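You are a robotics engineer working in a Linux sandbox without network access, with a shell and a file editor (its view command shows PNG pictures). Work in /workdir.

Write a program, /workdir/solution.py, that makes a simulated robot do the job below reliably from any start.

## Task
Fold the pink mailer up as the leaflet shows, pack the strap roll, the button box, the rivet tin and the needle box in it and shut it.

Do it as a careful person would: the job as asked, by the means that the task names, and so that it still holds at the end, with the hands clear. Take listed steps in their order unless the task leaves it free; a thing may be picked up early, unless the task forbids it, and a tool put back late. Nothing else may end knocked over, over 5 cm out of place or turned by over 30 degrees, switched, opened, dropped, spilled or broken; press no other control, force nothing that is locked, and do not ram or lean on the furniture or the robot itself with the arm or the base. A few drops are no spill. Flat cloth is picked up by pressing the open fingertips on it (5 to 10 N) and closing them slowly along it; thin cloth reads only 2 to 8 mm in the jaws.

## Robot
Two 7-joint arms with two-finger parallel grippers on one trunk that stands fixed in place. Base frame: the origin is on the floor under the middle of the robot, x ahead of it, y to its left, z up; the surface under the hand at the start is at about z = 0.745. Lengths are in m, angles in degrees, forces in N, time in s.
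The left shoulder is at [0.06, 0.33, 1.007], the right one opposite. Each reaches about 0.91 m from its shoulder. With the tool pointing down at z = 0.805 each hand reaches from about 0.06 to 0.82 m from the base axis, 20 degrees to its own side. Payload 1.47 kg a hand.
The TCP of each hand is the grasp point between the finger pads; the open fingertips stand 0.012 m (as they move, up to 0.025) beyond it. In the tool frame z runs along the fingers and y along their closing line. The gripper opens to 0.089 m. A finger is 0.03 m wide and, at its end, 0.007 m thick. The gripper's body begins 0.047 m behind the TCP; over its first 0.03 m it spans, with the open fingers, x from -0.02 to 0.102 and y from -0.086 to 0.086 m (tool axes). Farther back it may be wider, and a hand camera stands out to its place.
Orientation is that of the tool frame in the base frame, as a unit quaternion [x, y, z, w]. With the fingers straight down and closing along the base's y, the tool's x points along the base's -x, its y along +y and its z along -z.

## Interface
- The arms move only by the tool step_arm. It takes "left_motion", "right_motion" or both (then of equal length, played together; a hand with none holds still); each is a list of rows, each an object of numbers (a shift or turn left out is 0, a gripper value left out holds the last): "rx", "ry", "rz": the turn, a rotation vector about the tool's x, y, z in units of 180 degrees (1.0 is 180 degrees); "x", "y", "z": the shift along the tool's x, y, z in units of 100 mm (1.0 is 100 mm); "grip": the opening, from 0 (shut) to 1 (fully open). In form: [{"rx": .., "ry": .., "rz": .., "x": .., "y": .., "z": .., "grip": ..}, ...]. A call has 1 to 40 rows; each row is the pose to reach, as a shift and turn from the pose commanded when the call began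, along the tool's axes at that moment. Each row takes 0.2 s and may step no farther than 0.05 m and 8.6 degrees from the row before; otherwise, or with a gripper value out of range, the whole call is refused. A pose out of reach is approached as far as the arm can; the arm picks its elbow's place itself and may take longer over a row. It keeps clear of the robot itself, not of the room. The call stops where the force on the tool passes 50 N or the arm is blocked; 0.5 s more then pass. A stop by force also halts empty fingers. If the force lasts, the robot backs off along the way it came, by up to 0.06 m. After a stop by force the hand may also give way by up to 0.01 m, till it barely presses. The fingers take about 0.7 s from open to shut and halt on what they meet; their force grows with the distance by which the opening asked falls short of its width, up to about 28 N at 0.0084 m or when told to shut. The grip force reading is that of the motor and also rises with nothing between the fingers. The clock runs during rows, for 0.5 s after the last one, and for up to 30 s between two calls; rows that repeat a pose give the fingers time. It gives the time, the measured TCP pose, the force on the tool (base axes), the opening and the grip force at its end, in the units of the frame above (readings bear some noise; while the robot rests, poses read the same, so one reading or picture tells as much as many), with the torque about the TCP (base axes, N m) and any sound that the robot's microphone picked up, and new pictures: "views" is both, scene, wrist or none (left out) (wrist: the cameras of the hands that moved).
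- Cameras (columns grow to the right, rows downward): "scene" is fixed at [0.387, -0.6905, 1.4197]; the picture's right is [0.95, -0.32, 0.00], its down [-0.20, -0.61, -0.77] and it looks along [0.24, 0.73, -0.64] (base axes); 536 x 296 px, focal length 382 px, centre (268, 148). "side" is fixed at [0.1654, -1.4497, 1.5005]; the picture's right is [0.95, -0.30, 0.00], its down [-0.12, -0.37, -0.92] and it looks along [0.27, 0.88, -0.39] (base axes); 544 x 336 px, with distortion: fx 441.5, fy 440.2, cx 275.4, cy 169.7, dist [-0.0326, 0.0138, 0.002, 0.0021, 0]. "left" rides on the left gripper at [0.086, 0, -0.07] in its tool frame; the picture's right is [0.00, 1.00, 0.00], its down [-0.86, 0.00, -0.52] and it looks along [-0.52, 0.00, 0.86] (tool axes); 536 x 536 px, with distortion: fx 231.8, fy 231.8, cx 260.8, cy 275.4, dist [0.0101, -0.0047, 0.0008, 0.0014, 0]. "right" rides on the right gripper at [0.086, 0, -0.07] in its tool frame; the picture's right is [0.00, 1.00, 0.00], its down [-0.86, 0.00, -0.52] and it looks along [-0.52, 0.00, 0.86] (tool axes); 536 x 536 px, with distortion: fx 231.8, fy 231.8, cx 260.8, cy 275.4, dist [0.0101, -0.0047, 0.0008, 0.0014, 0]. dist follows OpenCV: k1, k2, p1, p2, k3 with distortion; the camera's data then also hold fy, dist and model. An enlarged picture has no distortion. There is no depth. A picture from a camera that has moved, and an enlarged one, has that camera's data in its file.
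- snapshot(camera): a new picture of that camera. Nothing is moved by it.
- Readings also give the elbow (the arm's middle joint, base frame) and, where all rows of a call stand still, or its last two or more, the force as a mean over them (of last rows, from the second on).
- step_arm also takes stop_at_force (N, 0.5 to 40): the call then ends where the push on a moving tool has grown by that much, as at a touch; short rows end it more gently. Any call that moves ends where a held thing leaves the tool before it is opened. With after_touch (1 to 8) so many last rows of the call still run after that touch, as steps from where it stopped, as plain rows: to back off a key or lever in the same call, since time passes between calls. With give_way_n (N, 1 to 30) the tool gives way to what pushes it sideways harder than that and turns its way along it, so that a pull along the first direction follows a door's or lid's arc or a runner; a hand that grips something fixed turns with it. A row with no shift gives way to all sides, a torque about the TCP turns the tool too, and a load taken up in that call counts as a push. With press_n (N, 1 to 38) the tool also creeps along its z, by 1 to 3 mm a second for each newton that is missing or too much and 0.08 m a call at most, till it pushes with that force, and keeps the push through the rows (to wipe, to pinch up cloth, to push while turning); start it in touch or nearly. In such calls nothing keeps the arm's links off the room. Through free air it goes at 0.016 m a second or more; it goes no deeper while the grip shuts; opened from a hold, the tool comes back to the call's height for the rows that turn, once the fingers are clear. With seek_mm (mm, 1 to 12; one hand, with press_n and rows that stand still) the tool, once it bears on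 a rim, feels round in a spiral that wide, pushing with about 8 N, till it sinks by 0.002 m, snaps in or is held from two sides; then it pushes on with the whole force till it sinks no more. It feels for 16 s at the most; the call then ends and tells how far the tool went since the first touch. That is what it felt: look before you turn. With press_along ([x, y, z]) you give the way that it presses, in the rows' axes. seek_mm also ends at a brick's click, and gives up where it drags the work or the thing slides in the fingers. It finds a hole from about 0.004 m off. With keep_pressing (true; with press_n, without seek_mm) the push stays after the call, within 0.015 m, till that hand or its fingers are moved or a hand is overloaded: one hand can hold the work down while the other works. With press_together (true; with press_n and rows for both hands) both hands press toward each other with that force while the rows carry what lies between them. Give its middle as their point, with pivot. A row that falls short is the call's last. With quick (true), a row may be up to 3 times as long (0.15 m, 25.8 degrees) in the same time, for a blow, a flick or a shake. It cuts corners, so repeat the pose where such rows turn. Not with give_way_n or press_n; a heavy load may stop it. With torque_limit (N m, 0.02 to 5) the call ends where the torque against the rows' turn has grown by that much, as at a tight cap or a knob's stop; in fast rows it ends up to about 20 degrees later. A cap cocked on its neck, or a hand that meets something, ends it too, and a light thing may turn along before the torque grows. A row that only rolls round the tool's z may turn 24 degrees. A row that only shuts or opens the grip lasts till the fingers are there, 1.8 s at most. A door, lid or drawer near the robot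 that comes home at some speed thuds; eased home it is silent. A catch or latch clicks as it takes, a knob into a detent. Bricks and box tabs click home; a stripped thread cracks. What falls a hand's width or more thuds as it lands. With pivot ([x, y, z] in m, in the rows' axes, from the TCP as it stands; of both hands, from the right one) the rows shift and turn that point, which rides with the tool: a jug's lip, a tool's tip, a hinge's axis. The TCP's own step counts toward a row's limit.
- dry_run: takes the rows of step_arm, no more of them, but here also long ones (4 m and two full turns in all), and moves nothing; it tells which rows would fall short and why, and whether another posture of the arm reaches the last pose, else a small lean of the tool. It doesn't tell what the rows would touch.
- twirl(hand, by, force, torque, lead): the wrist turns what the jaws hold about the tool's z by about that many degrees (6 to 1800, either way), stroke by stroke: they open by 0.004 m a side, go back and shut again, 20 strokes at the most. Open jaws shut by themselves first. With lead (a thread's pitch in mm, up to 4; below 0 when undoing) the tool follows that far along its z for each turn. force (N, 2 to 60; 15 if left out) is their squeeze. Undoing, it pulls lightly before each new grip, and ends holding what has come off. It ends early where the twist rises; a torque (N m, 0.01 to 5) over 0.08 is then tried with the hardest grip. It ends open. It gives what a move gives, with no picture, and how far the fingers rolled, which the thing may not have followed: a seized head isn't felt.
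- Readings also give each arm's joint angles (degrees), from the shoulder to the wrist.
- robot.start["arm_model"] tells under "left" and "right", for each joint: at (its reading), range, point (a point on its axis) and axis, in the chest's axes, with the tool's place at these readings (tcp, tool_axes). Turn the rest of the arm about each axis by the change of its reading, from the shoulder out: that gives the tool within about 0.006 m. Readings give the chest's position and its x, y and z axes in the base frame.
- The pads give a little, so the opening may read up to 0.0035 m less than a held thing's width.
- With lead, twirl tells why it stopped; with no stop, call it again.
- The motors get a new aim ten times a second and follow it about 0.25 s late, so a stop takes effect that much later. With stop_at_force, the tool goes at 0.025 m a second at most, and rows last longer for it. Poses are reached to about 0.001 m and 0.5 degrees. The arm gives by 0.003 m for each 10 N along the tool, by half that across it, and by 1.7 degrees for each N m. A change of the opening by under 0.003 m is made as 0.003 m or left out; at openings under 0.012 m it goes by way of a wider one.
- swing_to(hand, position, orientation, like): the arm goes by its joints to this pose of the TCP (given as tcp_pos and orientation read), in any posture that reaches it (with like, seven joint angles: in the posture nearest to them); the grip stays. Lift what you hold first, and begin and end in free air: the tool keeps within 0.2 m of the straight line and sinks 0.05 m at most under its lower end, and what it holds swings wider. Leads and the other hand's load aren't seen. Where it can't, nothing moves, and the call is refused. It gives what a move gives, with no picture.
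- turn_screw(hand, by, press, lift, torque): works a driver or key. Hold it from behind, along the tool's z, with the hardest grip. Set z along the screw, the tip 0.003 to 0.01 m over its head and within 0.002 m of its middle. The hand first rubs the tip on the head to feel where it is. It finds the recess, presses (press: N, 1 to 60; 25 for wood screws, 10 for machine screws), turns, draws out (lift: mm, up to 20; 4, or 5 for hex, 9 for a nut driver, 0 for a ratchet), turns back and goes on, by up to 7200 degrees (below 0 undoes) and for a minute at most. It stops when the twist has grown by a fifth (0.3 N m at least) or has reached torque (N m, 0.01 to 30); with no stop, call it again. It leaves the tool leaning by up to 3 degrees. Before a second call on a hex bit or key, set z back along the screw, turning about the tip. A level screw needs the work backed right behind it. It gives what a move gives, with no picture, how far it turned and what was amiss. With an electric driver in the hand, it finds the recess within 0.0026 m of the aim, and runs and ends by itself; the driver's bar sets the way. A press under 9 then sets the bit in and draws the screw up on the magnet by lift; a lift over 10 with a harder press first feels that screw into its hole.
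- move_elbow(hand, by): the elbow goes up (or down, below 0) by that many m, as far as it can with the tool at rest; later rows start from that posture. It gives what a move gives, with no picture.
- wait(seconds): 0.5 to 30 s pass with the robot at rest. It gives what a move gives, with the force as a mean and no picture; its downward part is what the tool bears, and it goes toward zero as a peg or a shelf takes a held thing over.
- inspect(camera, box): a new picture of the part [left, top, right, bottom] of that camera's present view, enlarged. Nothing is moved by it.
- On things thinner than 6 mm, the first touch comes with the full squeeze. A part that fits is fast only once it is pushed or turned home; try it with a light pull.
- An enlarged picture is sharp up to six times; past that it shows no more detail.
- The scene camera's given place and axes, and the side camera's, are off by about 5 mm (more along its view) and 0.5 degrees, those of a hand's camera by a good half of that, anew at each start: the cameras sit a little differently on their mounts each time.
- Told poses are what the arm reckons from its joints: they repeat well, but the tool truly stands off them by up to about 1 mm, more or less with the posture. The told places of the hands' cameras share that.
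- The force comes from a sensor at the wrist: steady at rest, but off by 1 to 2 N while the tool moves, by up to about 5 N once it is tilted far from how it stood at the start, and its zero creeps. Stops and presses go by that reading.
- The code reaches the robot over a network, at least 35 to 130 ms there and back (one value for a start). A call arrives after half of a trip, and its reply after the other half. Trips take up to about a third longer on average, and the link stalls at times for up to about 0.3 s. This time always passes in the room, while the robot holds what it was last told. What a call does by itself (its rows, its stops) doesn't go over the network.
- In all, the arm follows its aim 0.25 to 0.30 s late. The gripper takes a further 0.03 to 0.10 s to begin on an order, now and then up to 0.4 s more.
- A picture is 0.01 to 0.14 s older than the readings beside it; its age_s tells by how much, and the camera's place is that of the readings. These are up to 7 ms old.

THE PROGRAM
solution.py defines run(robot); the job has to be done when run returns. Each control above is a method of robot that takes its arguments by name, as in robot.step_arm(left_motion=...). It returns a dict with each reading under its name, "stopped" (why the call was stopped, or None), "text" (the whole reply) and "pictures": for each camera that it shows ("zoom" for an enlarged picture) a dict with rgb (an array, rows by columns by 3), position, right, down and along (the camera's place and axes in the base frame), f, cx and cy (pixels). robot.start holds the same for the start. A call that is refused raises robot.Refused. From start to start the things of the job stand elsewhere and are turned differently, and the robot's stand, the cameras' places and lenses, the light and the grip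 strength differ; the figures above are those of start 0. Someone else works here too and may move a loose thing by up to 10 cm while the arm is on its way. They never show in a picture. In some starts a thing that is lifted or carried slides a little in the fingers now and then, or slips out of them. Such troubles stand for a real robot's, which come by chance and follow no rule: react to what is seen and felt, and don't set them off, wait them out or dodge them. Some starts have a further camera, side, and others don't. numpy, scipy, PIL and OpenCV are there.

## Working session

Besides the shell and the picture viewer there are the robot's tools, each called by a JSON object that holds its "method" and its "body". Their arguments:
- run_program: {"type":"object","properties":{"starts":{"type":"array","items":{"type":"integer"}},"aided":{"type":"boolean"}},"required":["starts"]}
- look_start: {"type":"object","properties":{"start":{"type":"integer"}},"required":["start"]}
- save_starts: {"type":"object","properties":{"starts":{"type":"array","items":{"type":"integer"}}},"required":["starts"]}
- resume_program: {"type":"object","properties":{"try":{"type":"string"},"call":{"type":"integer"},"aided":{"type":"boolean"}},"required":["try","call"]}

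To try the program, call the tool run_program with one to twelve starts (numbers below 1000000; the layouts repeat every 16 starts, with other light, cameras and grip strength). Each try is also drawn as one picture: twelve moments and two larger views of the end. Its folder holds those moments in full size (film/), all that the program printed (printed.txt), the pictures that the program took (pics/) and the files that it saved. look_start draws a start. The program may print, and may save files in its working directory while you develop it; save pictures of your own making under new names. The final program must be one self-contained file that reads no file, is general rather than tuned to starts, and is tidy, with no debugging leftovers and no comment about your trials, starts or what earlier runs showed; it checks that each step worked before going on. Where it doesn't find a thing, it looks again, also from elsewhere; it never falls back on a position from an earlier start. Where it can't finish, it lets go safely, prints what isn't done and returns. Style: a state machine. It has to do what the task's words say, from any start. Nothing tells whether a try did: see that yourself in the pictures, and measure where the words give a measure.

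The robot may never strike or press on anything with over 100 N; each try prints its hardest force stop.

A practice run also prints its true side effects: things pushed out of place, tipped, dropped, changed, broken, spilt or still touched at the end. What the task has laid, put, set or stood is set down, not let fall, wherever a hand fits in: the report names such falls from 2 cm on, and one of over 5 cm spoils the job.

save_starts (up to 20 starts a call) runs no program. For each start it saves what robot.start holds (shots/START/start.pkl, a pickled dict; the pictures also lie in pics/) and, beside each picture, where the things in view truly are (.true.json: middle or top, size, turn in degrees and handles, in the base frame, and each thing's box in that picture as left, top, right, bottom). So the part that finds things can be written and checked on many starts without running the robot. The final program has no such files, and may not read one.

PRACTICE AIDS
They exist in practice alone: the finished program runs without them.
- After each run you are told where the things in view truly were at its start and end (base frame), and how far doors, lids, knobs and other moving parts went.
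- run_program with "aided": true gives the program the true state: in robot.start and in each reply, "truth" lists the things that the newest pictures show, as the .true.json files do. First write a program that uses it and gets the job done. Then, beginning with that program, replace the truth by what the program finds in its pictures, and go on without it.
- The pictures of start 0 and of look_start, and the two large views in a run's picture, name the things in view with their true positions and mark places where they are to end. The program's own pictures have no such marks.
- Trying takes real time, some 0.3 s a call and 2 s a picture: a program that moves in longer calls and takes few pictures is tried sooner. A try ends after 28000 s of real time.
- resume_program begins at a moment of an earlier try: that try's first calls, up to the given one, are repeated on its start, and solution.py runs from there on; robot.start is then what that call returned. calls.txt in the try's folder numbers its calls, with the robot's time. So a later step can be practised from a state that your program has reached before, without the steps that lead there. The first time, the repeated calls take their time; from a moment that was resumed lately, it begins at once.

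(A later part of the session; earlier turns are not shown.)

```bash
cd /workdir; cat dev/job1.py
```

```text
# ---------------------------------------------------------------- hand poses
# All are written for the left hand; s is +1 for it and -1 for the right, e is -1 at the front wall and +1 at the back.

WALLS = {-1: "front", 1: "back"}


def leaning(lean=0, tilt=0, roll=0):
    """Fingers down, with the wrist leant outwards and tilted towards the robot, after a roll of the camera inwards."""
    return turn("y", -tilt) @ turn("x", -lean) @ turn("z", roll) @ DOWN


def floor_presser(box, s, z):
    return box.pose(s, [42, -9, z + 3.3], leaning(28, roll=180), 0)


def wall_lifter(box, s, wall, gap=0, rise=0):
    """The near pad of the open jaws against the front wall's edge."""
    v, lean, width = (np.interp(wall, [45, 88], ends) for ends in ([28, 45], [0, 25], [76, 30]))
    return box.pose(s, [-61.5 - 62.5 * cos(wall) - CARD / 2 * sin(wall) - gap, v, 62.5 * sin(wall) + rise], leaning(lean, 3.5, 90), width, 1)


def wall_grip(box, s, lean, wall, width, reach):
    """Jaws from above on the front wall."""
    return box.pose(s, [-61.5 - reach * cos(wall), 45, CARD / 2 + reach * sin(wall)], leaning(lean, 90 - wall, 90), width)


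def ear_grip(box, s, wall, ear, width=0, under=True):
    """Jaws slantwise on the corner of the back wall's ear; when open, the lower pad lies against it."""
    up_wall, off_wall = np.array([cos(wall), 0, sin(wall)]), np.array([-sin(wall), 0, cos(wall)])
    outward = np.array([0, 1.0, 0])
    along, normal = cos(ear) * outward + sin(ear) * off_wall, cos(ear) * off_wall - sin(ear) * outward
    z = -(cos(35) * along + sin(35) * up_wall)
    R = np.column_stack([np.cross(normal, z), normal, z])
    offset = max(width - CARD, 0) / 2 if under else 0
    return box.pose(s, np.array([61.5, 95, CARD / 2]) + 34 * (up_wall + along) + offset * normal, R, width)


def wall_folder(box, s, wall, width=0):
    """The grip that swings the back wall; the ear is bent so that the hand stays clear of table and card."""
    return ear_grip(box, s, wall, np.interp(wall, [0, 30, 90, 145], [50, 35, 10, -22]), width)


def ear_pusher(box, s, e, wall, ear, gap=0):
    """Shut fingers, reaching in from the side under the lid's wing, against the outside of an ear."""
    R = turn("z", np.interp(ear, [40, 150], [0, 30 if e > 0 else 0])) @ leaning(58, 0, 180)
    normal, along = np.array([e * cos(ear), sin(ear), 0]), np.array([-e * sin(ear), cos(ear), 0])
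    off = np.abs(normal @ R[:, :2]) @ [15, 7] + CARD / 2 + gap
    hinge = np.array([e * (62.5 + 27 * cos(wall)), 95, 27])
    return box.pose(s, hinge + np.interp(ear, [0, 90, 168], [32, 36, 38 if e > 0 else 31]) * along + off * normal, R, 0)


def wing_pusher(box, s, wall, gap=0, v=112):
    """Shut fingers, reaching in from the side, against the back of the upright lid's wing."""
    return box.pose(s, [61.5 + 142 * cos(wall) + 17 + gap, v, 142 * sin(wall)], leaning(58, 0, 180), 0)


def side_chain(outer, top, inner, reach):
    """Place (v, z) on the outside of a side flap, that far along its inner wall."""
    way = lambda a: np.array([cos(a), sin(a)])
    return [98, CARD / 2] + 63 * way(outer) + 7 * way(outer + top) + reach * way(outer + top + inner) + CARD / 2 * way(outer + top + inner - 90)


def side_finger(box, s, v, z, lean, width):
    """The inner pad's end at (v, z), near the front wall; the closer in it works, the more it tilts its camera off the lid."""
    tilt = np.interp(v, [140, 190], [12, 0])
    return box.pose(s, [np.interp(v, [160, 205], [-31, -50]), v, z + 15 * sin(tilt)], leaning(lean, tilt, 180), width, 1)


def side_straddler(box, s, v, z, lean, width):
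    """Jaws astride a side flap, with the outer pad's end at (v, z)."""
    return side_finger(box, s, v - width * cos(lean), z + width * sin(lean), lean, width)


def side_scoop(box, s, edge, lean, depth, width=0):
    """The back of the inner finger under the side flap's edge, with its tip that much beyond it."""
    v, z = edge - depth * np.array([sin(lean), cos(lean)]) + (7 + depth / 8) * np.array([cos(lean), -sin(lean)])
    return side_finger(box, s, v, z, lean, width)


def side_roller(box, s, outer, top, inner, reach, lean=20, width=52):
    """The inner fingertip on the outside of the inner wall: first its back corner touches, then its pad."""
    back = np.interp(outer + top + inner + lean, [165, 185], [7, 0])
    return side_finger(box, s, *side_chain(outer, top, inner, reach) + back * np.array([cos(lean), -sin(lean)]), lean, width)


def side_lifter(box, s, outer):
    """The scoop under the edge of a side flap that stands at this angle."""
    return side_scoop(box, s, side_chain(outer, 7, 7, 60), np.interp(outer, [20, 60], [35, 22]), 26, np.interp(outer, [25, 60], [0, 52]))


def side_rise(box, s, start):
    return [side_lifter(box, s, a) for a in span(start, 58, 5)] + [side_roller(box, s, a, 8, 8, 36) for a in (62, 66, 70, 74, 78, 82, 86, 90)]


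def side_clamp(box, s, z, width=0):
    """Upright jaws centred on a rolled side wall."""
    return side_finger(box, s, 94.5 - width / 2, z, 0, width)


def item_grip(item, spot, s, rise=0, gap=None):
    """Jaws round an item that stands at this spot, with the fingertips just clear of the ground; shut on it if no gap is given."""
    R = leaning(item.lean * s * np.sign(item.place[1]), item.tilt, item.roll)
    z = 2.5 + np.abs(R[2, :2]) @ [15, item.width / 2 + 7] + rise
    pose = spot.pose(s, [0, 0, z], R, min(item.width + (gap or 0), JAW))
    return Pose(pose.p, pose.R, 0) if gap is None else pose


def lid_chain(lid, tuck, along_lid, along_tuck=None):
    """Point on the outside of the lid, or of its tuck flap, and the outward normal there."""
    way = lambda a: np.array([-sin(a), 0, cos(a)])
    normal = way(lid - 90 if along_tuck is None else lid + tuck - 90)
    return [62.3, 0, 64.5] + along_lid * way(lid) + (along_tuck or 0) * way(lid + tuck) + CARD / 2 * normal, normal


def wing_folder(box, s, wing, gap=0):
    """Jaws from the side: the near fingertip sweeps the wing round while the far finger backs the upright lid."""
    R = leaning(70, 0, 90)
    way, normal = np.array([-sin(wing), cos(wing), 0]), np.array([cos(wing), sin(wing), 0])
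    reach, give = np.interp(wing, [110, 155], [45, 35]), np.interp(wing, [0, 20, 105, 135], [0, 5, 5, 0])
    tip = [63.5, 87, 113] + reach * way + (np.abs(normal @ R[:, :2]) @ [15, 3.5] + CARD / 2 + gap - give) * normal + [3.5, 0, 0]
    return box.pose(s, tip, R, max(65 + np.interp(wing, [95, 125], [6, 0]) - tip[0], 14 if wing < 90 else 0), 1)


def tuck_grip(box, s, lid, tuck, width=0, v=58):
    """Level jaws from the side on the tuck flap, with the camera towards its crease."""
    point, normal = lid_chain(lid, tuck, 120, 28)
    R = np.column_stack([np.cross(normal, [0, -1, 0]), normal, [0, -1, 0]])
    return box.pose(s, point - CARD / 2 * normal + [0, v, 0], R, width)


def box_backer(box, s, gap=0):
    """Shut fingers behind the middle of the back wall."""
    return box.pose(s, [74.5 + gap, 5, 40], leaning(35, -25, 180), 0)


def tuck_driver(box, s, lid, tuck, tilt=0, width=80, gap=0):
    """Open jaws astride the lid's front crease, with the near fingertip on the outside of the tuck flap."""
    point, normal = lid_chain(lid, tuck, 120, 31)
    R = leaning(0, tilt, 90)
    return box.pose(s, point + gap * normal - np.interp(lid + tuck - tilt, [80, 100], [7, 0]) * R[:, 1], R, width, 1)


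def lid_presser(box, s, lid, reach, tilt, width, gap=0):
    """The same jaws with the far fingertip on top of the lid."""
    point, normal = lid_chain(lid, 0, reach)
    return box.pose(s, point + gap * normal, leaning(0, tilt, 90), width, -1)


def roll_of(s, pose):
    """How far the camera is rolled inwards, within the range that the wrist can turn through."""
    return (np.degrees(np.arctan2(-s * pose.R[1, 0], -pose.R[0, 0])) + 60) % 360 - 60


def unwound(s, start, goal):
    """Poses from one downward pose to another that roll the way the wrist can."""
    rolls = [roll_of(s, pose) for pose in (start, goal)]
    a, b = [Pose(pose.p, turn("z", -s * roll) @ pose.R, pose.width) for pose, roll in zip((start, goal), rolls)]
    steps = [(t, a.toward(b, t)) for t in span(0, 1, 1 / (1 + abs(rolls[1] - rolls[0]) // 60))]
    return [Pose(pose.p, turn("z", s * np.interp(t, [0, 1], rolls)) @ pose.R, pose.width) for t, pose in steps]


def upright(pose):
    """The nearest orientation with the fingers straight down."""
    axis = np.cross(pose.R[:, 2], -UP)
    return Rotation.from_rotvec(axis / (np.linalg.norm(axis) + 1e-9) * np.arccos(np.clip(-pose.R[2, 2], -1, 1))).as_matrix() @ pose.R
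```

```bash
cd /workdir; sed -n 1,380p dev/job2.py
```

```text
# ---------------------------------------------------------------- the job

STEPS = {"survey": "finding the flat mailer", "front_wall": "raising the front wall", "place": "creasing the front wall",
         "back_wall": "raising the back wall", "ears": "turning the ears in", "flaps": "raising the side flaps",
         "sides": "rolling the side walls over", "pack": "packing", "check_contents": "checking the contents",
         "wings": "folding the lid's wings", "tuck": "folding the tuck flap", "shut": "shutting the lid"}
TRIES = 5
LOOKOUT = (-55, 175, 135, 40, 165)      # from where a hand watches the mailer: u, v, z, opening and roll
LEAN = 25                               # the holder leans out of the other hand's way


class Job:
    """Each state is a method that returns the name of the next one, or raises Trouble."""

    def __init__(self, robot):
        self.robot, self.rig = robot, Rig(robot)
        self.model, self.tables = {}, {}            # the mailer and the cameras as last seen; the table's colour in each camera
        self.loose, self.doubtful = [], []          # creases fitted at every look, and those that a step has just worked on
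        self.goal, self.worker = None, 1            # where to fold, and the hand that does the one-sided steps
        self.holder, self.held = None, None         # the hand on the front wall, and where it holds the mailer
        self.lean = LEAN
        self.curled = {}                            # for each side flap that was rolled, the number of clicks heard before
        self.rolled, self.winged = [], []           # the sides whose walls and wings are done
        self.spots, self.packed = {}, []            # where the items were last seen, and which of them are in
        self.item, self.taken = None, None          # the item at hand, and where it was picked up
        self.pending, self.troubles = None, []

    @property
    def box(self):
        return Frame(self.model["x"], self.model["y"], self.model["yaw"])

    # ---- looking

    def view(self, s, hide=()):
        hand = HANDS[s]
        picture = self.robot.snapshot(camera=hand)["pictures"][hand]
        other = arm_balls(self.rig.measured(-s), 1000 * self.rig.read(-s, "elbow")) + list(hide)
        view = View(hand, picture, self.rig.measured(s), self.tables.get(hand), other).mount(self.model)
        self.tables[hand] = view.table
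        return view

    def look(self, *sides):
        """Brings the model up to date; searches about if the mailer is not where or how it was expected."""
        things = [(self.box.point([*ITEMS[name].place, 12]), max(ITEMS[name].size) / 2 + 6) for name in self.packed]
        things += [(self.rig.aim[self.rig.carrier].p - 25 * UP, 45)] if self.rig.carrier else []
        views, place = [self.view(s, things) for s in sides], ["x", "y", "yaw"]

        def refined(guess):
            return fit(views, fit(views, guess, place, (8, 4)), place + self.loose, (6, 4, 3, 2, 1.5))
        model = refined(self.model)
        if self.doubtful:
            other = refined(scan(views, self.model, self.doubtful))
            self.say("doubt %s %.0f %.0f" % ([(n, round(model[n]), round(other[n])) for n in self.doubtful], cost(views, model), cost(views, other)))  # dbg
            model = other if cost(views, other) < .8 * cost(views, model) else model
        if mismatch(views, model) > .12:
            guesses = [{**self.model, "x": self.model["x"] + dx, "y": self.model["y"] + dy} for dx in (-70, 0, 70) for dy in (-70, 0, 70)]
            guesses = [fit(views, guess, place, (24, 24, 16, 16, 8, 8)) for guess in guesses]
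            other = refined(min(guesses, key=lambda guess: mismatch(views, guess)))
            model = other if mismatch(views, other) < .7 * mismatch(views, model) else model
        self.seen(views, model)  # dbg
        if mismatch(views, model) > .25:
            raise Trouble("the mailer does not look as it should")
        self.model, self.doubtful = model, []
        return views

    def expect(self, angles):
        """Notes the angles at which creases should end; the next look tests them."""
        self.model.update(angles)
        self.loose += [name for name in angles if name not in self.loose]
        self.doubtful += [name for name in angles if name not in self.doubtful]

    def fix(self, angles):
        """Notes the angles of creases that can't move any more."""
        self.model.update(angles)
        self.loose = [name for name in self.loose if name not in angles]
        self.doubtful = [name for name in self.doubtful if name not in angles]

    def inside(self, spot):
        return spot is not None and np.all(np.abs(self.box.local(spot.origin)[:2]) < [60, 88])

    # ---- getting about

    def hover(self, s, u, v, z, width, roll):
        return self.box.pose(s, [u, v, z], leaning(roll=roll), width)

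    def lookout(self, s):
        return self.hover(s, *LOOKOUT)

    def aside(self, s):
        return self.box.pose(s, [-20, 215, 110], leaning(45, 0, 180), 0)

    def gate(self, s, pose):
        """This pose, moved to the free space beside the box through which a hand passes between box and tray."""
        return Pose(self.box.point([-50, 235, 135], s), pose.R, pose.width)

    def fly(self, s, *poses):
        """A brisk move through downward poses."""
        self.rig.travel({s: [step for a, b in zip((self.rig.aim[s], *poses), poses) for step in unwound(s, a, b)]})

    def park(self, s):
        """Brings a hand to its lookout, round the lid."""
        if np.linalg.norm(self.rig.aim[s].p - self.lookout(s).p) > 15:
            self.fly(s, self.gate(s, self.rig.aim[s]), self.gate(s, self.lookout(s)), self.lookout(s))

    def spread(self, x, y, z):
        """Both hands look down from either side of a place, with the arms in an easy posture."""
        poses = {s: Frame(x, y, 0).pose(s, [0, 150, z], leaning(roll=15), JAW) for s in HANDS}
        for s in sorted(HANDS, key=lambda s: -s * y):
            self.rig.swing(s, poses[s].shifted([0, 60 * s, 50]))
        self.rig.travel({s: [pose] * 2 for s, pose in poses.items()})

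    # ---- holding the mailer

    def pinched(self, s):
        """Whether there is one layer of card between the pads."""
        return 1.5 < self.rig.measured(s).width < 5.5

    def grip(self, wall=88, width=0, reach=35):
        return wall_grip(self.held, self.holder, self.lean, wall, width, reach)

    def hold(self, s, lean=LEAN, watch=LOOKOUT, stray=40):
        """One hand pinches the front wall from above while the other watches, and draws a mailer that has strayed to the work place."""
        rig = self.rig
        if (self.holder, self.lean) == (s, lean) and self.pinched(s):
            rig.travel({-s: [self.hover(-s, *watch)] * 2})
        else:
            self.release()
            above = wall_grip(self.box, s, lean, 88, 40, 110)
            rig.travel({s: [self.hover(s, -70, 180, 140, 40, 90), above, above], -s: [self.hover(-s, *watch)]})
            self.look(-s)
            wall = self.model["front"]
            rig.go(s, *[wall_grip(self.box, s, lean, wall, 40, reach) for reach in (85, 35)])
            self.pinch_front(s, lean, wall)
        self.look(-s)
        flap_ends = [(0, 230, 0), (0, -230, 0)]
        if np.abs(self.box.point(flap_ends) - self.goal.point(flap_ends)).max() > stray:
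            self.held = self.goal
            self.model.update(x=self.goal.origin[0], y=self.goal.origin[1], yaw=self.goal.yaw)
            rig.move({s: [self.grip()], -s: [self.hover(-s, *watch)]}, step=20, swing=5)
            self.look(-s)

    def pinch_front(self, s, lean, wall):
        self.rig.go(s, *[wall_grip(self.box, s, lean, wall, width, 35) for width in (22, 12, 0, 0)])
        if not self.pinched(s):
            raise Trouble("the front wall is not between the pads")
        self.holder, self.held, self.lean = s, self.box, lean
        self.model["front"] = 88
        self.rig.go(s, self.grip())

    def release(self):
        """Eases the front wall to where it stands by itself, and lets go of it."""
        if self.holder:
            rest = self.model["front"] = 88 if self.rolled else 80
            s, way = self.holder, [self.grip(rest, width) for width in (0, 34, 34)] + [self.grip(rest, 34, 110)]
            self.holder = None
            self.rig.go(s, *way)

    # ---- finding the blank and raising its front wall

    def survey(self):
        for x in (None, 460, 560, 380):
            if x:
                self.spread(x, 0, 280)
            self.tables = {}
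            views = [self.view(s) for s in HANDS]
            found = find_blank(views)
            if found:
                break
        else:
            raise Trouble("the flat mailer is not in sight")
        self.model = fit(views, found, ["x", "y", "yaw"], (8, 4, 4))
        self.spread(self.model["x"] + 25, self.model["y"], 200)
        steady = self.look(*HANDS)
        views += steady
        for roll in (90, 165):
            before = self.box.origin
            self.rig.travel({s: [self.hover(s, -55, 175, 135, 40, roll)] * 2 for s in HANDS})
            views += self.look(*HANDS)
            steady = views[-2:] + (steady if np.linalg.norm(self.box.origin - before) < 15 else [])
        for hand in HANDS.values():
            self.model = calibrate([view for view in steady if view.hand == hand], self.model)
        self.seen(steady[:2], self.model)  # dbg
        self.say("mounts " + str([round(float(self.model[h + " " + n]), 1) for h in HANDS.values() for n in MOUNT]))  # dbg
        views = [view.mount(self.model) for view in views]
        self.spots = {name: find_item(views, item)[0] for name, item in ITEMS.items()}
        edge = find_table_edge(views)
        self.goal = work_place(self.model, edge, find_tray_rims(views, edge))
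        self.say("goal %s %s" % (self.goal.origin, edge))  # dbg
        self.worker = 1 if self.goal.origin[1] > 45 else -1
        self.expect({"front": 0})
        return "front_wall"

    def front_wall(self):
        """Raises the front wall while the other hand holds the floor down, and takes it in the jaws."""
        rig, s = self.rig, -self.worker
        if self.model["front"] > 60:
            return "place"
        rig.travel({-s: [floor_presser(self.box, -s, 110)] * 2, s: [self.hover(s, -100, 110, 130, 76, 70)]})
        self.look(s)
        rig.move({s: [wall_lifter(self.box, s, 0, 8, rise) for rise in (70, 30, 6)], -s: [floor_presser(self.box, -s, z) for z in (80, 40, 9)]})
        level = self.feel_table(s)
        self.press_floor(-s)
        for lifts in range(5):
            if self.model["front"] > 14:
                break
            if lifts:
                rig.go(s, *[wall_lifter(self.box, s, 0, 8, rise) for rise in (30, 6, level)])
            self.lift_edge(s, level)
            self.look(s)
        box, wall = self.box, self.model["front"]
        if wall <= 14:
            raise Trouble("the front wall keeps slipping off the finger")

        def lifter(angle, gap=0):
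            return wall_lifter(box, s, angle, gap, -np.interp(angle, [wall, wall + 15, 88], [min(16, 62.5 * sin(wall) - 3), 16, 26]))
        self.expect({"front": 88})
        rig.go(s, wall_lifter(box, s, wall, 9, 25), lifter(wall, 9), lifter(wall), *map(lifter, span(wall, 88, 6)))
        self.pinch_front(s, LEAN, 88)
        rig.go(-s, rig.aim[-s].shifted(12 * UP), rig.aim[-s].shifted(90 * UP - 60 * s * box.R[:, 1]))
        self.look(-s)
        return "place"

    def feel_table(self, s):
        """Sets the near fingertip firmly on the table before the front wall's edge; tells how much higher than reckoned it is then."""
        rig = self.rig
        idle = rig.force(s)[2]
        for depth in (2, 3.5, 5):
            rig.go(s, *[wall_lifter(self.box, s, 0, 8, -depth)] * 2, step=3)
            if rig.force(s)[2] - idle > 1.5:
                break
        level = rig.measured(s).p[2] - wall_lifter(self.box, s, 0).p[2]
        self.say("level %.1f" % level)  # dbg
        if level > 1.6:
            raise Trouble("the finger did not reach the table beside the front wall")
        level -= 1.2
        rig.go(s, wall_lifter(self.box, s, 0, 8, level))
        return level

    def press_floor(self, s):
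        """One hand presses the floor down with shut fingers, and draws it towards the robot so that a push from there won't shift it."""
        rig, wanted = self.rig, self.box.R @ [5.5, 0, 27]
        if not rig.go(s, floor_presser(self.box, s, -4), step=3, stop_at_force=3):
            raise Trouble("the floor was not felt")
        for give in (.5, .4, .4, .4):
            missing = wanted - rig.force(s)
            if np.linalg.norm(missing) > 1.5:
                rig.go(s, rig.aim[s].shifted(-give * missing - .2 * missing[2] * self.box.R[:, 0]), step=3)

    def lift_edge(self, s, level):
        """Presses a pad on the cut edge of the front wall and carries that edge up by friction, so that the crease begins to set."""
        rig, box, wall = self.rig, self.box, 0
        inward, sideways = box.R[:, 0], box.R[:, 1]
        rig.press(s, inward, 11.5, [wall_lifter(box, s, 0, gap, level) for gap in (4, *[2] * 8)])
        self.say("edge " + str(((rig.aim[s].p - wall_lifter(box, s, 0).p) @ box.R).round(1)) + str((rig.force(s) @ box.R).round(1)))  # dbg
        if -rig.force(s) @ inward < 5:
            raise Trouble("the front wall's edge was not felt")
        self.expect({"front": 15})
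        for angles in ([1, 3, 5, 7.5, 10], [12.5, 15, 17.5, 20, 23, 26], [30, 34, 38, 42, 46, 50]):
            if np.linalg.norm(rig.force(s)) > 3:
                drift = .5 * (rig.force(s) @ sideways) * sideways
                offset = rig.aim[s].p + drift - wall_lifter(box, s, wall).p
                middle, wall = (wall + angles[-1]) / 2, angles[-1]
                rig.press(s, cos(middle) * inward - sin(middle) * UP, 11.5, [wall_lifter(box, s, a).shifted(offset) for a in angles])
        rig.go(s, rig.aim[s].shifted(-45 * inward), self.hover(s, -100, 70, 110, 76, 90))

    def place(self):
        """Draws the blank by its front wall to where it is to be folded, and bends that wall far past upright."""
        rig, s = self.rig, -self.worker
        self.hold(s, watch=(40, 215, 150, 40, 170), stray=4)
        rig.go(s, *map(self.grip, span(88, 134, 6)), slack=12)
        rig.wait(4)
        rig.go(s, *map(self.grip, span(134, 88, 8)))
        if not self.pinched(s):
            raise Trouble("the front wall slipped out of the jaws")
        return "back_wall"

    # ---- the back wall and the ears

    def back_wall(self):
        """Takes a back ear in the jaws and folds the wall far past upright by it."""
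        rig, s = self.rig, self.worker
        if self.model.get("back", 0) > 72:
            return "ears"
        self.hold(-s, 0, (40, 170, 120, 40, 160))
        box, wall = self.box, max(self.model.get("back", 0), 0)
        self.take_ear(s, wall)
        self.expect({"back": 88, **{f"{hand} {end} ear": 0 for hand in HANDS.values() for end in WALLS.values()}})
        rig.go(s, *[wall_folder(box, s, a) for a in span(wall, max(wall + 6, 60), 6)])
        self.release()
        rig.travel({-s: [self.hover(-s, -60, 260, 150, 40, 90), self.hover(-s, -55, 270, 150, 40, 165)]})
        rig.unwind(-s)
        rig.go(s, *[wall_folder(box, s, a) for a in span(max(wall + 6, 60), 149, 6)], slack=12)
        self.say("over " + str(rig.read(s, "joint angles")))  # dbg
        rig.wait(25)
        rig.go(s, *[ear_grip(box, s, a, np.interp(a, [88, 116, 145], [0, -2, -22])) for a in span(149, 92, 7)], ear_grip(box, s, 92, 0, 30, under=False))
        rig.go(s, rig.aim[s].shifted(-70 * rig.aim[s].R[:, 2]))
        rig.travel({s: [rig.aim[s].shifted(box.R @ [0, 50 * s, 10]), self.hover(s, -55, 250, 150, 40, 165)]})
        rig.unwind(s)
        rig.travel({hand: [self.lookout(hand)] for hand in HANDS})
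        self.look(*HANDS)
        if self.model["back"] <= 72:
            raise Trouble("the back wall is not up")
        return "ears"

    def take_ear(self, s, wall):
        """Slips a finger under the back ear; while that lies flat, the holder tips the blank to lift it off the table."""
        rig, box = self.rig, self.box
        outward, under = box.R @ [0, s, 0], box.R @ [sin(wall), 0, -cos(wall)]
        fork, tip = wall_folder(box, s, wall, 56), 1 if wall < 15 else 0

        def holder(share):
            return self.grip(np.interp(share * tip, [0, .5, 1], [88, 64, 55])).shifted(38 * share * tip * UP)
        rig.move({s: [fork.shifted(55 * outward + 40 * UP), fork.shifted(52 * outward + 11 * under)], -s: [holder(1)]})
        rig.go(s, fork.shifted(14 * outward + 11 * under), step=12)
        rig.move({s: [fork.shifted(5 * outward + 3 * under), fork], -s: [holder(.5), holder(0)]}, step=8, swing=5)
        rig.go(s, *[wall_folder(box, s, wall, width) for width in (43, 30, 20, 13, 0, 0)])
        if not self.pinched(s):
            raise Trouble("the ear is not between the pads")

    def open_ears(self, s):
        return [e for e in (1, -1) if self.model.get(f"{HANDS[s]} {WALLS[e]} ear", 0) < 70]

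    def ears(self):
        for s in (self.worker, -self.worker):
            ends = self.open_ears(s)
            if ends:
                self.hold(-s)
                self.rig.travel({s: [self.aside(s)]})
                for e in ends:
                    self.turn_ear(s, e)
                self.rig.travel({s: [self.aside(s), self.lookout(s)]})
                self.look(s, -s)
                if self.open_ears(s):
                    raise Trouble("an ear is not turned in")
        return "flaps"

    def turn_ear(self, s, e):
        """Pushes an ear almost flat on to its wall, so that it stays square."""
        box, rig, wall = self.box, self.rig, self.model[WALLS[e]]
        name = f"{HANDS[s]} {WALLS[e]} ear"
        begin = min(self.model.get(name, 0), 70)
        ready = ear_pusher(box, s, e, wall, begin, 14)
        rig.travel({s: [ready.shifted(box.R @ [0, 48 * s, 25])]})
        self.expect({name: 88})
        rig.go(s, ready, *[ear_pusher(box, s, e, wall, a) for a in span(begin, 168, 14)])
        rig.wait(1)
        rig.go(s, *[ear_pusher(box, s, e, wall, a) for a in span(168, 90, 20)], ear_pusher(box, s, e, wall, 90, 70).shifted(25 * UP))

    # ---- the side walls

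    def flaps(self):
        """Gives both side flaps a set, so that a finger can get behind them."""
        for s in (-self.worker, self.worker):
            if self.flap_is_flat(s):
                self.hold(-s)
                self.raise_flap(s)
                self.look(s, -s)
                if self.flap_is_flat(s):
                    raise Trouble("a side flap is not up")
        return "sides"

    def flap_is_flat(self, s):
        return s not in self.curled and self.model.get(HANDS[s] + " outer", 0) < 27

    def raise_flap(self, s):
        """The holder tips the box up so that a finger gets under the side flap and stands it up."""
        rig, box = self.rig, self.box
        edge, hoisted = np.array([228, 43]), self.grip().shifted(55 * UP)
        rig.move({s: [side_scoop(box, s, edge + [8, 45], 35, 0), side_scoop(box, s, edge + [16, -19], 35, 0)], -s: [hoisted]})
        self.say("hoisted", 1)  # dbg
        rig.go(s, side_scoop(box, s, edge, 35, 24), step=12)
        self.say("scooped", 1)  # dbg
        self.expect({HANDS[s] + " outer": 48})
        rise = side_rise(box, s, 8)
        rig.move({s: rise + rise[-1:] * 4 + rise[:2:-2] + [side_lifter(box, s, 20)], -s: [hoisted.shifted(-55 * t * UP) for t in span(0, 1, .2)]})
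        rig.travel({s: [side_scoop(box, s, [225, 125], 35, 0), self.lookout(s)]})

    def sides(self):
```

```bash
cd /workdir; sed -n 381,720p dev/job2.py
```

```text
        for s in (self.worker, -self.worker):
            if s not in self.rolled:
                if self.flap_is_flat(s):
                    return "flaps"
                self.hold(-s)
                self.rig.travel({s: [side_scoop(self.box, s, [225, 125], 35, 0)]})
                if not self.rolled:
                    self.right_back_wall(s)
                if s in self.curled:
                    self.close_side(s)
                else:
                    self.roll_side(s)
                self.seat_tabs(s)
                self.rolled.append(s)
                self.fix({f"{HANDS[s]} {name}": 90 for name in ("outer", "top", "inner", "front ear", "back ear")})
                self.rig.go(s, side_clamp(self.box, s, 100), self.lookout(s))
                self.look(s, -s)
        self.release()
        return "pack"

    def right_back_wall(self, s):
        """Turning the ears in leaves the back wall leaning out; a light push on the lid stands it up again."""
        box, wall = self.box, min(self.model["back"], 72) - 2
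        self.rig.travel({s: [wing_pusher(box, s, wall, 16, 190)]})
        self.rig.go(s, wing_pusher(box, s, wall, 16), *[wing_pusher(box, s, a) for a in (*span(wall, 101, 4), 101, 101, 97, 93, 89, 85)],
                    wing_pusher(box, s, 85, 6, 190))
        self.say("righted",1)  # dbg
        self.model["back"] = 86
        self.rig.travel({s: [side_scoop(box, s, [225, 125], 35, 0)]})

    def roll_side(self, s):
        """Rolls the flap over the ears: the upper crease is bent first, by a push close to it."""
        rig, box = self.rig, self.box.moved(0, -1.5 * s)
        rig.travel({s: [side_scoop(box, s, [228, 80], 35, 0), side_lifter(box, s, 20)]})
        rig.go(s, *side_rise(box, s, 20))
        bends = ((16, 12, 34), (28, 12, 28), (42, 12, 22), (56, 12, 18), (70, 14, 18), (84, 16, 18), (100, 18, 18), (104, 22, 18),
                 (96, 34, 24, 18, 52), (92, 44, 32, 14, 46), (90, 54, 40, 8, 40), (90, 64, 47, 2, 32))
        self.curled[s] = rig.clicks
        self.expect({f"{HANDS[s]} {name}": 55 for name in ("outer", "top", "inner")})
        rig.go(s, *[side_roller(box, s, 90, *bend) for bend in bends], step=8)
        self.say("rolled")  # dbg

    def close_side(self, s):
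        """Takes a flap that has sprung back after its rolling between the open jaws, and brings it over the ears again."""
        box = self.box
        self.rig.travel({s: [side_straddler(box, s, 190, z, 45, 85) for z in (70, 28)]})
        way = ((140, 28, 45, 85), (101, 40, 40, 66), (101, 36, 20, 52), (101, 28, 10, 44), (101, 22, 2, 32))
        self.rig.go(s, *[side_straddler(box, s, *step) for step in way], step=8, swing=4)
        self.say("rolled")  # dbg

    def seat_tabs(self, s):
        """Squeezes the double wall low down and drags its inner side to the floor, then presses on its top, till the tabs click."""
        rig, box = self.rig, self.box
        for squeezes in range(4):
            if squeezes:
                rig.go(s, *[side_finger(box, s, 75, z, 0, 28) for z in (8, 8, 15)])
            rig.go(s, *[side_finger(box, s, 99.5 - width, 15, 0, width) for width in (26, 22, 18, 14)], *[side_clamp(box, s, 15)] * 3)
            self.say("squeezed w %.1f" % rig.measured(s).width)  # dbg
            if not 13 < rig.measured(s).width < 30:
                break
        if rig.measured(s).width > 13:
            raise Trouble("a side wall can't be squeezed shut")
        box = box.moved(0, np.clip(.7 * rig.force(s) @ box.R[:, 1], -3, 3))
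        rig.go(s, side_clamp(box, s, 15), side_clamp(box, s, 5), step=1.5)
        self.say("dragged")  # dbg
        rig.go(s, *[side_clamp(box, s, 6, width) for width in (16, 26, 34, 34)], side_clamp(box, s, 85, 34),
               *[side_clamp(box, s, z) for z in (85, 85, 70, 65, 62)])
        rig.press(s, -UP, 27, [side_clamp(box, s, 62)] * 8)
        self.say("pressed")  # dbg
        if rig.clicks == self.curled[s]:
            raise Trouble("the tabs of a side wall do not click in")

    # ---- packing

    def pack(self):
        self.item = next((name for name in ITEMS if name not in self.packed), None)
        return "fetch" if self.item else "check_contents"

    def peek(self):
        """A picture of the inside of the box."""
        s = self.worker
        for hand in HANDS:
            self.park(hand)
        self.fly(s, self.hover(s, -40, 150, 140, 0, 90), self.hover(s, -15, 60, 140, 0, 90))
        view = self.view(s)
        self.fly(s, self.hover(s, -40, 150, 140, 0, 90), self.lookout(s))
        return view

    def search(self, name):
        """Looks for an item from several places over both sides of the table, then in the box."""
        for u, v, roll in ((60, 300, 45), (-60, 230, 90), (160, 330, 100), (-40, 260, 0)):
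            for s in HANDS:
                self.fly(s, self.gate(s, self.rig.aim[s]), self.hover(s, u, v, 200, JAW, roll))
            spot, error = find_item([self.view(s) for s in HANDS], ITEMS[name])
            if error < 4.5:
                return spot
        return find_item([self.peek()], ITEMS[name], TABLE + CARD)[0]

    def fetch(self):
        """Comes down on an item, looking again on the way, and lifts it."""
        rig, name, item = self.rig, self.item, ITEMS[self.item]
        spot = self.spots.pop(name, None) or self.search(name)
        if not spot:
            raise Trouble(f"the {name} is not in sight")
        if self.inside(spot):
            self.packed.append(name)
            return "pack"
        s = 1 if self.box.local(spot.origin)[1] > 0 else -1
        self.park(-s)
        route = [self.gate(s, rig.aim[s])] if self.box.local(rig.aim[s].p, s)[1] < 230 else []
        for rise in (120, 55, 55, 55):
            yaw = s * 40 if item.round else s * ((s * spot.yaw + item.roll - 20) % 180 + 20 - item.roll)
            aimed = Frame(*spot.origin[:2], yaw, TRAY)
            self.fly(s, *route, item_grip(item, aimed, s, rise, 20))
            spot, error = find_item([self.view(s)], item)
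            self.say("item %s %s e %.1f" % (name, spot and (spot.origin.round(1), round(spot.yaw)), error) + str([t["centre"] for t in rig.reply.get("truth", []) if t["name"] == name]))  # dbg
            if not spot:
                raise Trouble(f"the {name} is no longer where it was")
            route = []
            if np.linalg.norm(spot.origin - aimed.origin) > 25:
                route = [rig.aim[s].shifted((120 - rise) * UP)]
            elif rise < 120 and error < 3:
                break
        spot = self.taken = Frame(*spot.origin[:2], yaw if item.round else yaw + (spot.yaw - yaw + 90) % 180 - 90, TRAY)
        rig.go(s, item_grip(item, spot, s, 24, 20))
        if rig.go(s, item_grip(item, spot, s, 0, 20), step=5, stop_at_force=5) and rig.aim[s].p[2] > item_grip(item, spot, s, 5, 20).p[2]:
            raise Trouble(f"a finger came down on something beside the {name}")
        rig.go(s, *[item_grip(item, spot, s, 0, gap) for gap in (13, 7, 2, None, None)])
        rig.carrier = s
        self.check_grip()
        rig.go(s, item_grip(item, spot, s, 105))
        self.check_grip()
        return "stow"

    def gripped(self):
        return -7 < self.rig.measured(self.rig.carrier).width - ITEMS[self.item].width < 4

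    def check_grip(self):
        if not self.gripped():
            raise Trouble(f"the {self.item} is not in the jaws")

    def stow(self):
        """Carries the item round the lid and sets it down on the floor by touch, a little aside if it meets a neighbour."""
        rig, s, item = self.rig, self.rig.carrier, ITEMS[self.item]

        def spot(du=0, dv=0):
            return Frame(*self.box.point([item.place[0] + du, item.place[1] + dv, 0])[:2], self.box.yaw, TABLE + CARD)
        back = min(12 - item.place[0], 0)
        self.fly(s, self.gate(s, item_grip(item, spot(), s)))
        self.check_grip()
        self.look(-s)
        rig.go(s, item_grip(item, spot(back - 10), s, 100), item_grip(item, spot(back), s, 72))
        if rig.go(s, item_grip(item, spot(back), s, 42), item_grip(item, spot(), s, 26), step=5, stop_at_force=7):
            raise Trouble(f"the {self.item} caught on the way into the box")
        for shift in ((0, 0), (-5, 0), (5, 0), (0, -6), (0, 6), (0, 0)):
            rise = self.lower(spot(*shift))
            if rise < 10:
                break
        self.check_grip()
        self.packed.append(self.item)
        self.let_down(spot(*shift), rise)
        rig.go(s, item_grip(item, spot(back - 10), s, 110, 8))
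        self.fly(s, self.gate(s, rig.aim[s]))
        return "pack"

    def lower(self, spot):
        """Lowers the item in the jaws till it touches; tells how high above the spot that is."""
        rig, s, item = self.rig, self.rig.carrier, ITEMS[self.item]
        rig.go(s, item_grip(item, spot, s, 26))
        rig.go(s, item_grip(item, spot, s, -4), step=4, stop_at_force=3)
        self.say("set down %.1f w %.1f" % (rig.measured(s).p[2] - item_grip(item, spot, s).p[2], rig.measured(s).width))  # dbg
        return max(rig.measured(s).p[2] - item_grip(item, spot, s).p[2], 0)

    def let_down(self, spot, rise):
        """Opens the jaws from an item that stands on something, and lifts them off it."""
        s, item, self.rig.carrier = self.rig.carrier, ITEMS[self.item], None
        self.rig.go(s, *[item_grip(item, spot, s, rise, gap) for gap in (None, 0, 4, 8, 8)], item_grip(item, spot, s, rise + 30, 8))

    def check_contents(self):
        """An item that doesn't show in the box is fetched again if it shows anywhere else."""
        view = self.peek()
        for name, item in ITEMS.items():
            spot, error = find_item([view], item, TABLE + CARD)  # dbg
            self.say("in box %s %s %.1f" % (name, spot and self.box.local(spot.origin).round(1), error) + str([self.box.local(1000 * np.array(t["centre"])).round() for t in self.rig.reply.get("truth", []) if t["name"] == name]))  # dbg
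            if not self.inside(find_item([view], item, TABLE + CARD)[0]):
                spot = self.spots[name] = self.search(name)
                if spot and not self.inside(spot):
                    self.packed.remove(name)
                    raise Trouble(f"the {name} is not in the box")
        for s in HANDS:
            self.park(s)
        self.look(*HANDS)
        return "wings"

    # ---- the lid

    def wings(self):
        """Folds each wing of the lid almost flat on to it, so that it stays square."""
        rig = self.rig
        for s in (self.worker, -self.worker):
            if s not in self.winged:
                self.hold(-s)
                box, name = self.box, HANDS[s] + " wing"
                ready = wing_folder(box, s, 0, 14)
                rig.travel({s: [self.hover(s, -20, 215, 140, 14, 100), ready.shifted(box.R @ [0, 60 * s, 10])]})
                self.expect({name: 93})
                rig.move({s: [ready, *[wing_folder(box, s, a) for a in (*span(0, 90, 10), *span(90, 168, 8))]],
                          -s: [self.grip().shifted(-2 * UP)]})
                rig.wait(3)
                self.say("wing over w %.1f" % rig.measured(s).width)  # dbg
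                rig.go(s, *[wing_folder(box, s, a, 6) for a in span(168, 90, 13)], wing_folder(box, s, 90, 70))
                rig.travel({s: [self.hover(s, -20, 215, 140, 40, 100), self.lookout(s)]})
                self.look(s, -s)
                if self.model[name] < 80:
                    raise Trouble("a wing is not folded")
                self.winged.append(s)
                self.fix({name: 93})
        return "tuck"

    def tuck(self):
        """Pinches the tuck flap from the side and rolls it forwards, which creases both it and the lid."""
        rig, s = self.rig, self.worker
        self.release()
        rig.travel({-s: [self.lookout(-s)]})
        self.look(s, -s)
        box, start = self.box, np.array([self.model.get("lid", 0), self.model.get("tuck", 0)])
        bent, rest = np.array([55, 85]), np.array([32, 48])
        rig.travel({s: [self.hover(s, -20, 215, 170, 40, 220), tuck_grip(box, s, *start, 40, 150)]})
        rig.go(s, *[tuck_grip(box, s, *start, width) for width in (40, 22, 12, 0, 0)])
        if not self.pinched(s):
            raise Trouble("the tuck flap is not between the pads")
        self.expect(dict(zip(("lid", "tuck"), rest)))
        rig.go(s, *[tuck_grip(box, s, *start + t * (bent - start)) for t in span(0, 1, .05)])
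        rig.wait(3)
        rig.go(s, *[tuck_grip(box, s, *bent + t * (rest - bent)) for t in span(0, 1, .125)], *[tuck_grip(box, s, *rest, 24, v) for v in (58, 58, 150)])
        rig.travel({s: [self.hover(s, -20, 215, 170, 40, 180), self.lookout(s)]})
        self.look(s, -s)
        if self.model["tuck"] < 25:
            raise Trouble("the tuck flap is not creased")
        return "shut"

    def shut(self):
        """One hand backs the box while the other bends the tuck flap in behind the front wall and presses the lid down."""
        rig, s = self.rig, self.worker
        box, lid, tuck = self.box.moved(-3, 0), self.model["lid"], self.model["tuck"]
        if lid < 66:
            approach = [tuck_driver(box, s, lid, tuck, gap=gap) for gap in (38, 25, 15, 8, 2)]
            steps = ((40, 52), (48, 56), (53, 70), (55, 88), (57, 109, 3, 74), (63, 111, 10, 62), (70, 107, 20, 50))
            drive = [tuck_driver(box, s, max(angle, min(lid, 55)), *step, gap=-3) for angle, *step in steps]
        else:
            approach, drive = [lid_presser(box, s, lid, 80, 20, 54, gap) for gap in (60, 30, 15, 8, 4)], []
        drive += [lid_presser(box, s, *step) for step in ((75, 80, 20, 54), (80, 85, 16, 58), (86, 88, 13, 58), (95, 90, 13, 58)) if step[0] > lid]
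        behind = box_backer(box, -s, 28).shifted(box.R @ [0, -50 * s, 50])
        rig.travel({-s: [self.hover(-s, 60, 200, 130, 0, 180), behind], s: [self.hover(s, -40, 175, 215, 80, 120), approach[0]]})
        rig.move({-s: [box_backer(box, -s, gap) for gap in (16, 9, 4, 0)], s: approach[1:]})
        self.expect({"lid": 90, "tuck": 90})
        if rig.go(s, *drive, step=4, stop_at_force=22):
            raise Trouble("something is in the lid's way")
        self.say("pressed lid")  # dbg
        rig.wait(10)
        rig.move({s: [lid_presser(box, s, 90, 90, 13, 58, gap) for gap in (5, 15, 80)], -s: [behind]})
        rig.travel({hand: [self.lookout(hand)] for hand in HANDS})
        rig.wait(3)
        self.look(*HANDS)
        if self.model["lid"] < 84:
            raise Trouble("the lid does not stay shut")
        rig.travel({hand: [self.hover(hand, -70, 230, 200, 40, 165)] for hand in HANDS})
        print("The mailer is folded, packed and shut.")
        return "done"

    # ---- setbacks

    def setback(self, state):
        """The state that follows a trouble: each step, and the packing of each item, is tried a few times."""
        if state != "recover":
            self.pending = state if state in STEPS and state != "check_contents" else "pack"
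        self.troubles.append((self.pending, self.item))
        if self.troubles.count(self.troubles[-1]) >= TRIES:
            return "give_up"
        return "survey" if self.pending == "survey" else "recover"

    def recover(self):
        """Lets go of everything and looks afresh."""
        self.let_go()
        self.rig.travel({s: [self.lookout(s)] for s in HANDS})
        self.doubtful = list(self.loose)
        self.look(*HANDS)
        return self.pending

    def let_go(self):
        """Puts back what is carried and draws both hands clear, the holder last."""
        rig = self.rig
        if rig.carrier and self.gripped():
            s, item = rig.carrier, ITEMS[self.item]
            if self.box.local(rig.aim[s].p, s)[1] < 235:
                rig.go(s, rig.aim[s].shifted(self.box.R @ [-12, 0, max(TABLE + 125 - rig.aim[s].p[2], 0)]))
                self.fly(s, self.gate(s, rig.aim[s]))
            self.fly(s, item_grip(item, self.taken, s, 105))
            self.let_down(self.taken, self.lower(self.taken))
            self.spots[self.item] = self.taken
        rig.carrier = None
        for s in sorted(HANDS, key=lambda s: s == self.holder):
            if s == self.holder:
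                self.release()
            self.withdraw(s)

    def withdraw(self, s):
        """Opens a little, backs off along the fingers and goes to free air beside the box."""
        rig, now, free = self.rig, self.rig.measured(s), self.hover(s, -55, 260, 180, 40, 110)
        rig.resync(s)
        opened = now.shifted(0, min(now.width + 12, JAW) if now.width > 1.5 else 0)
        away = np.clip(TABLE + 200 - now.p[2], 0, 75) if now.R[2, 2] < -.5 else 75
        rig.go(s, opened, opened, opened.shifted(-away * now.R[:, 2]), slack=np.inf)
        rig.go(s, Pose(free.p, upright(now), opened.width), slack=np.inf)
        rig.swing(s, free)

    def give_up(self):
        try:
            if self.goal:
                self.let_go()
        except (Trouble, self.robot.Refused) as trouble:
            print(f"The hands could not be drawn clear: {trouble}")
        left = list(STEPS)[list(STEPS).index(self.pending):]
        unpacked = ", ".join(name for name in ITEMS if name not in self.packed)
        print("Not done: " + "; ".join(f"packing the {unpacked}" if step == "pack" and unpacked else STEPS[step] for step in left) + ".")
        return "done"


def run(robot):
    job, state = Job(robot), "survey"
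    while state != "done":
        try:
            state = getattr(job, state)()
        except (Trouble, robot.Refused) as trouble:
            print(f"{state}: {trouble}")
            state = job.setback(state)
```

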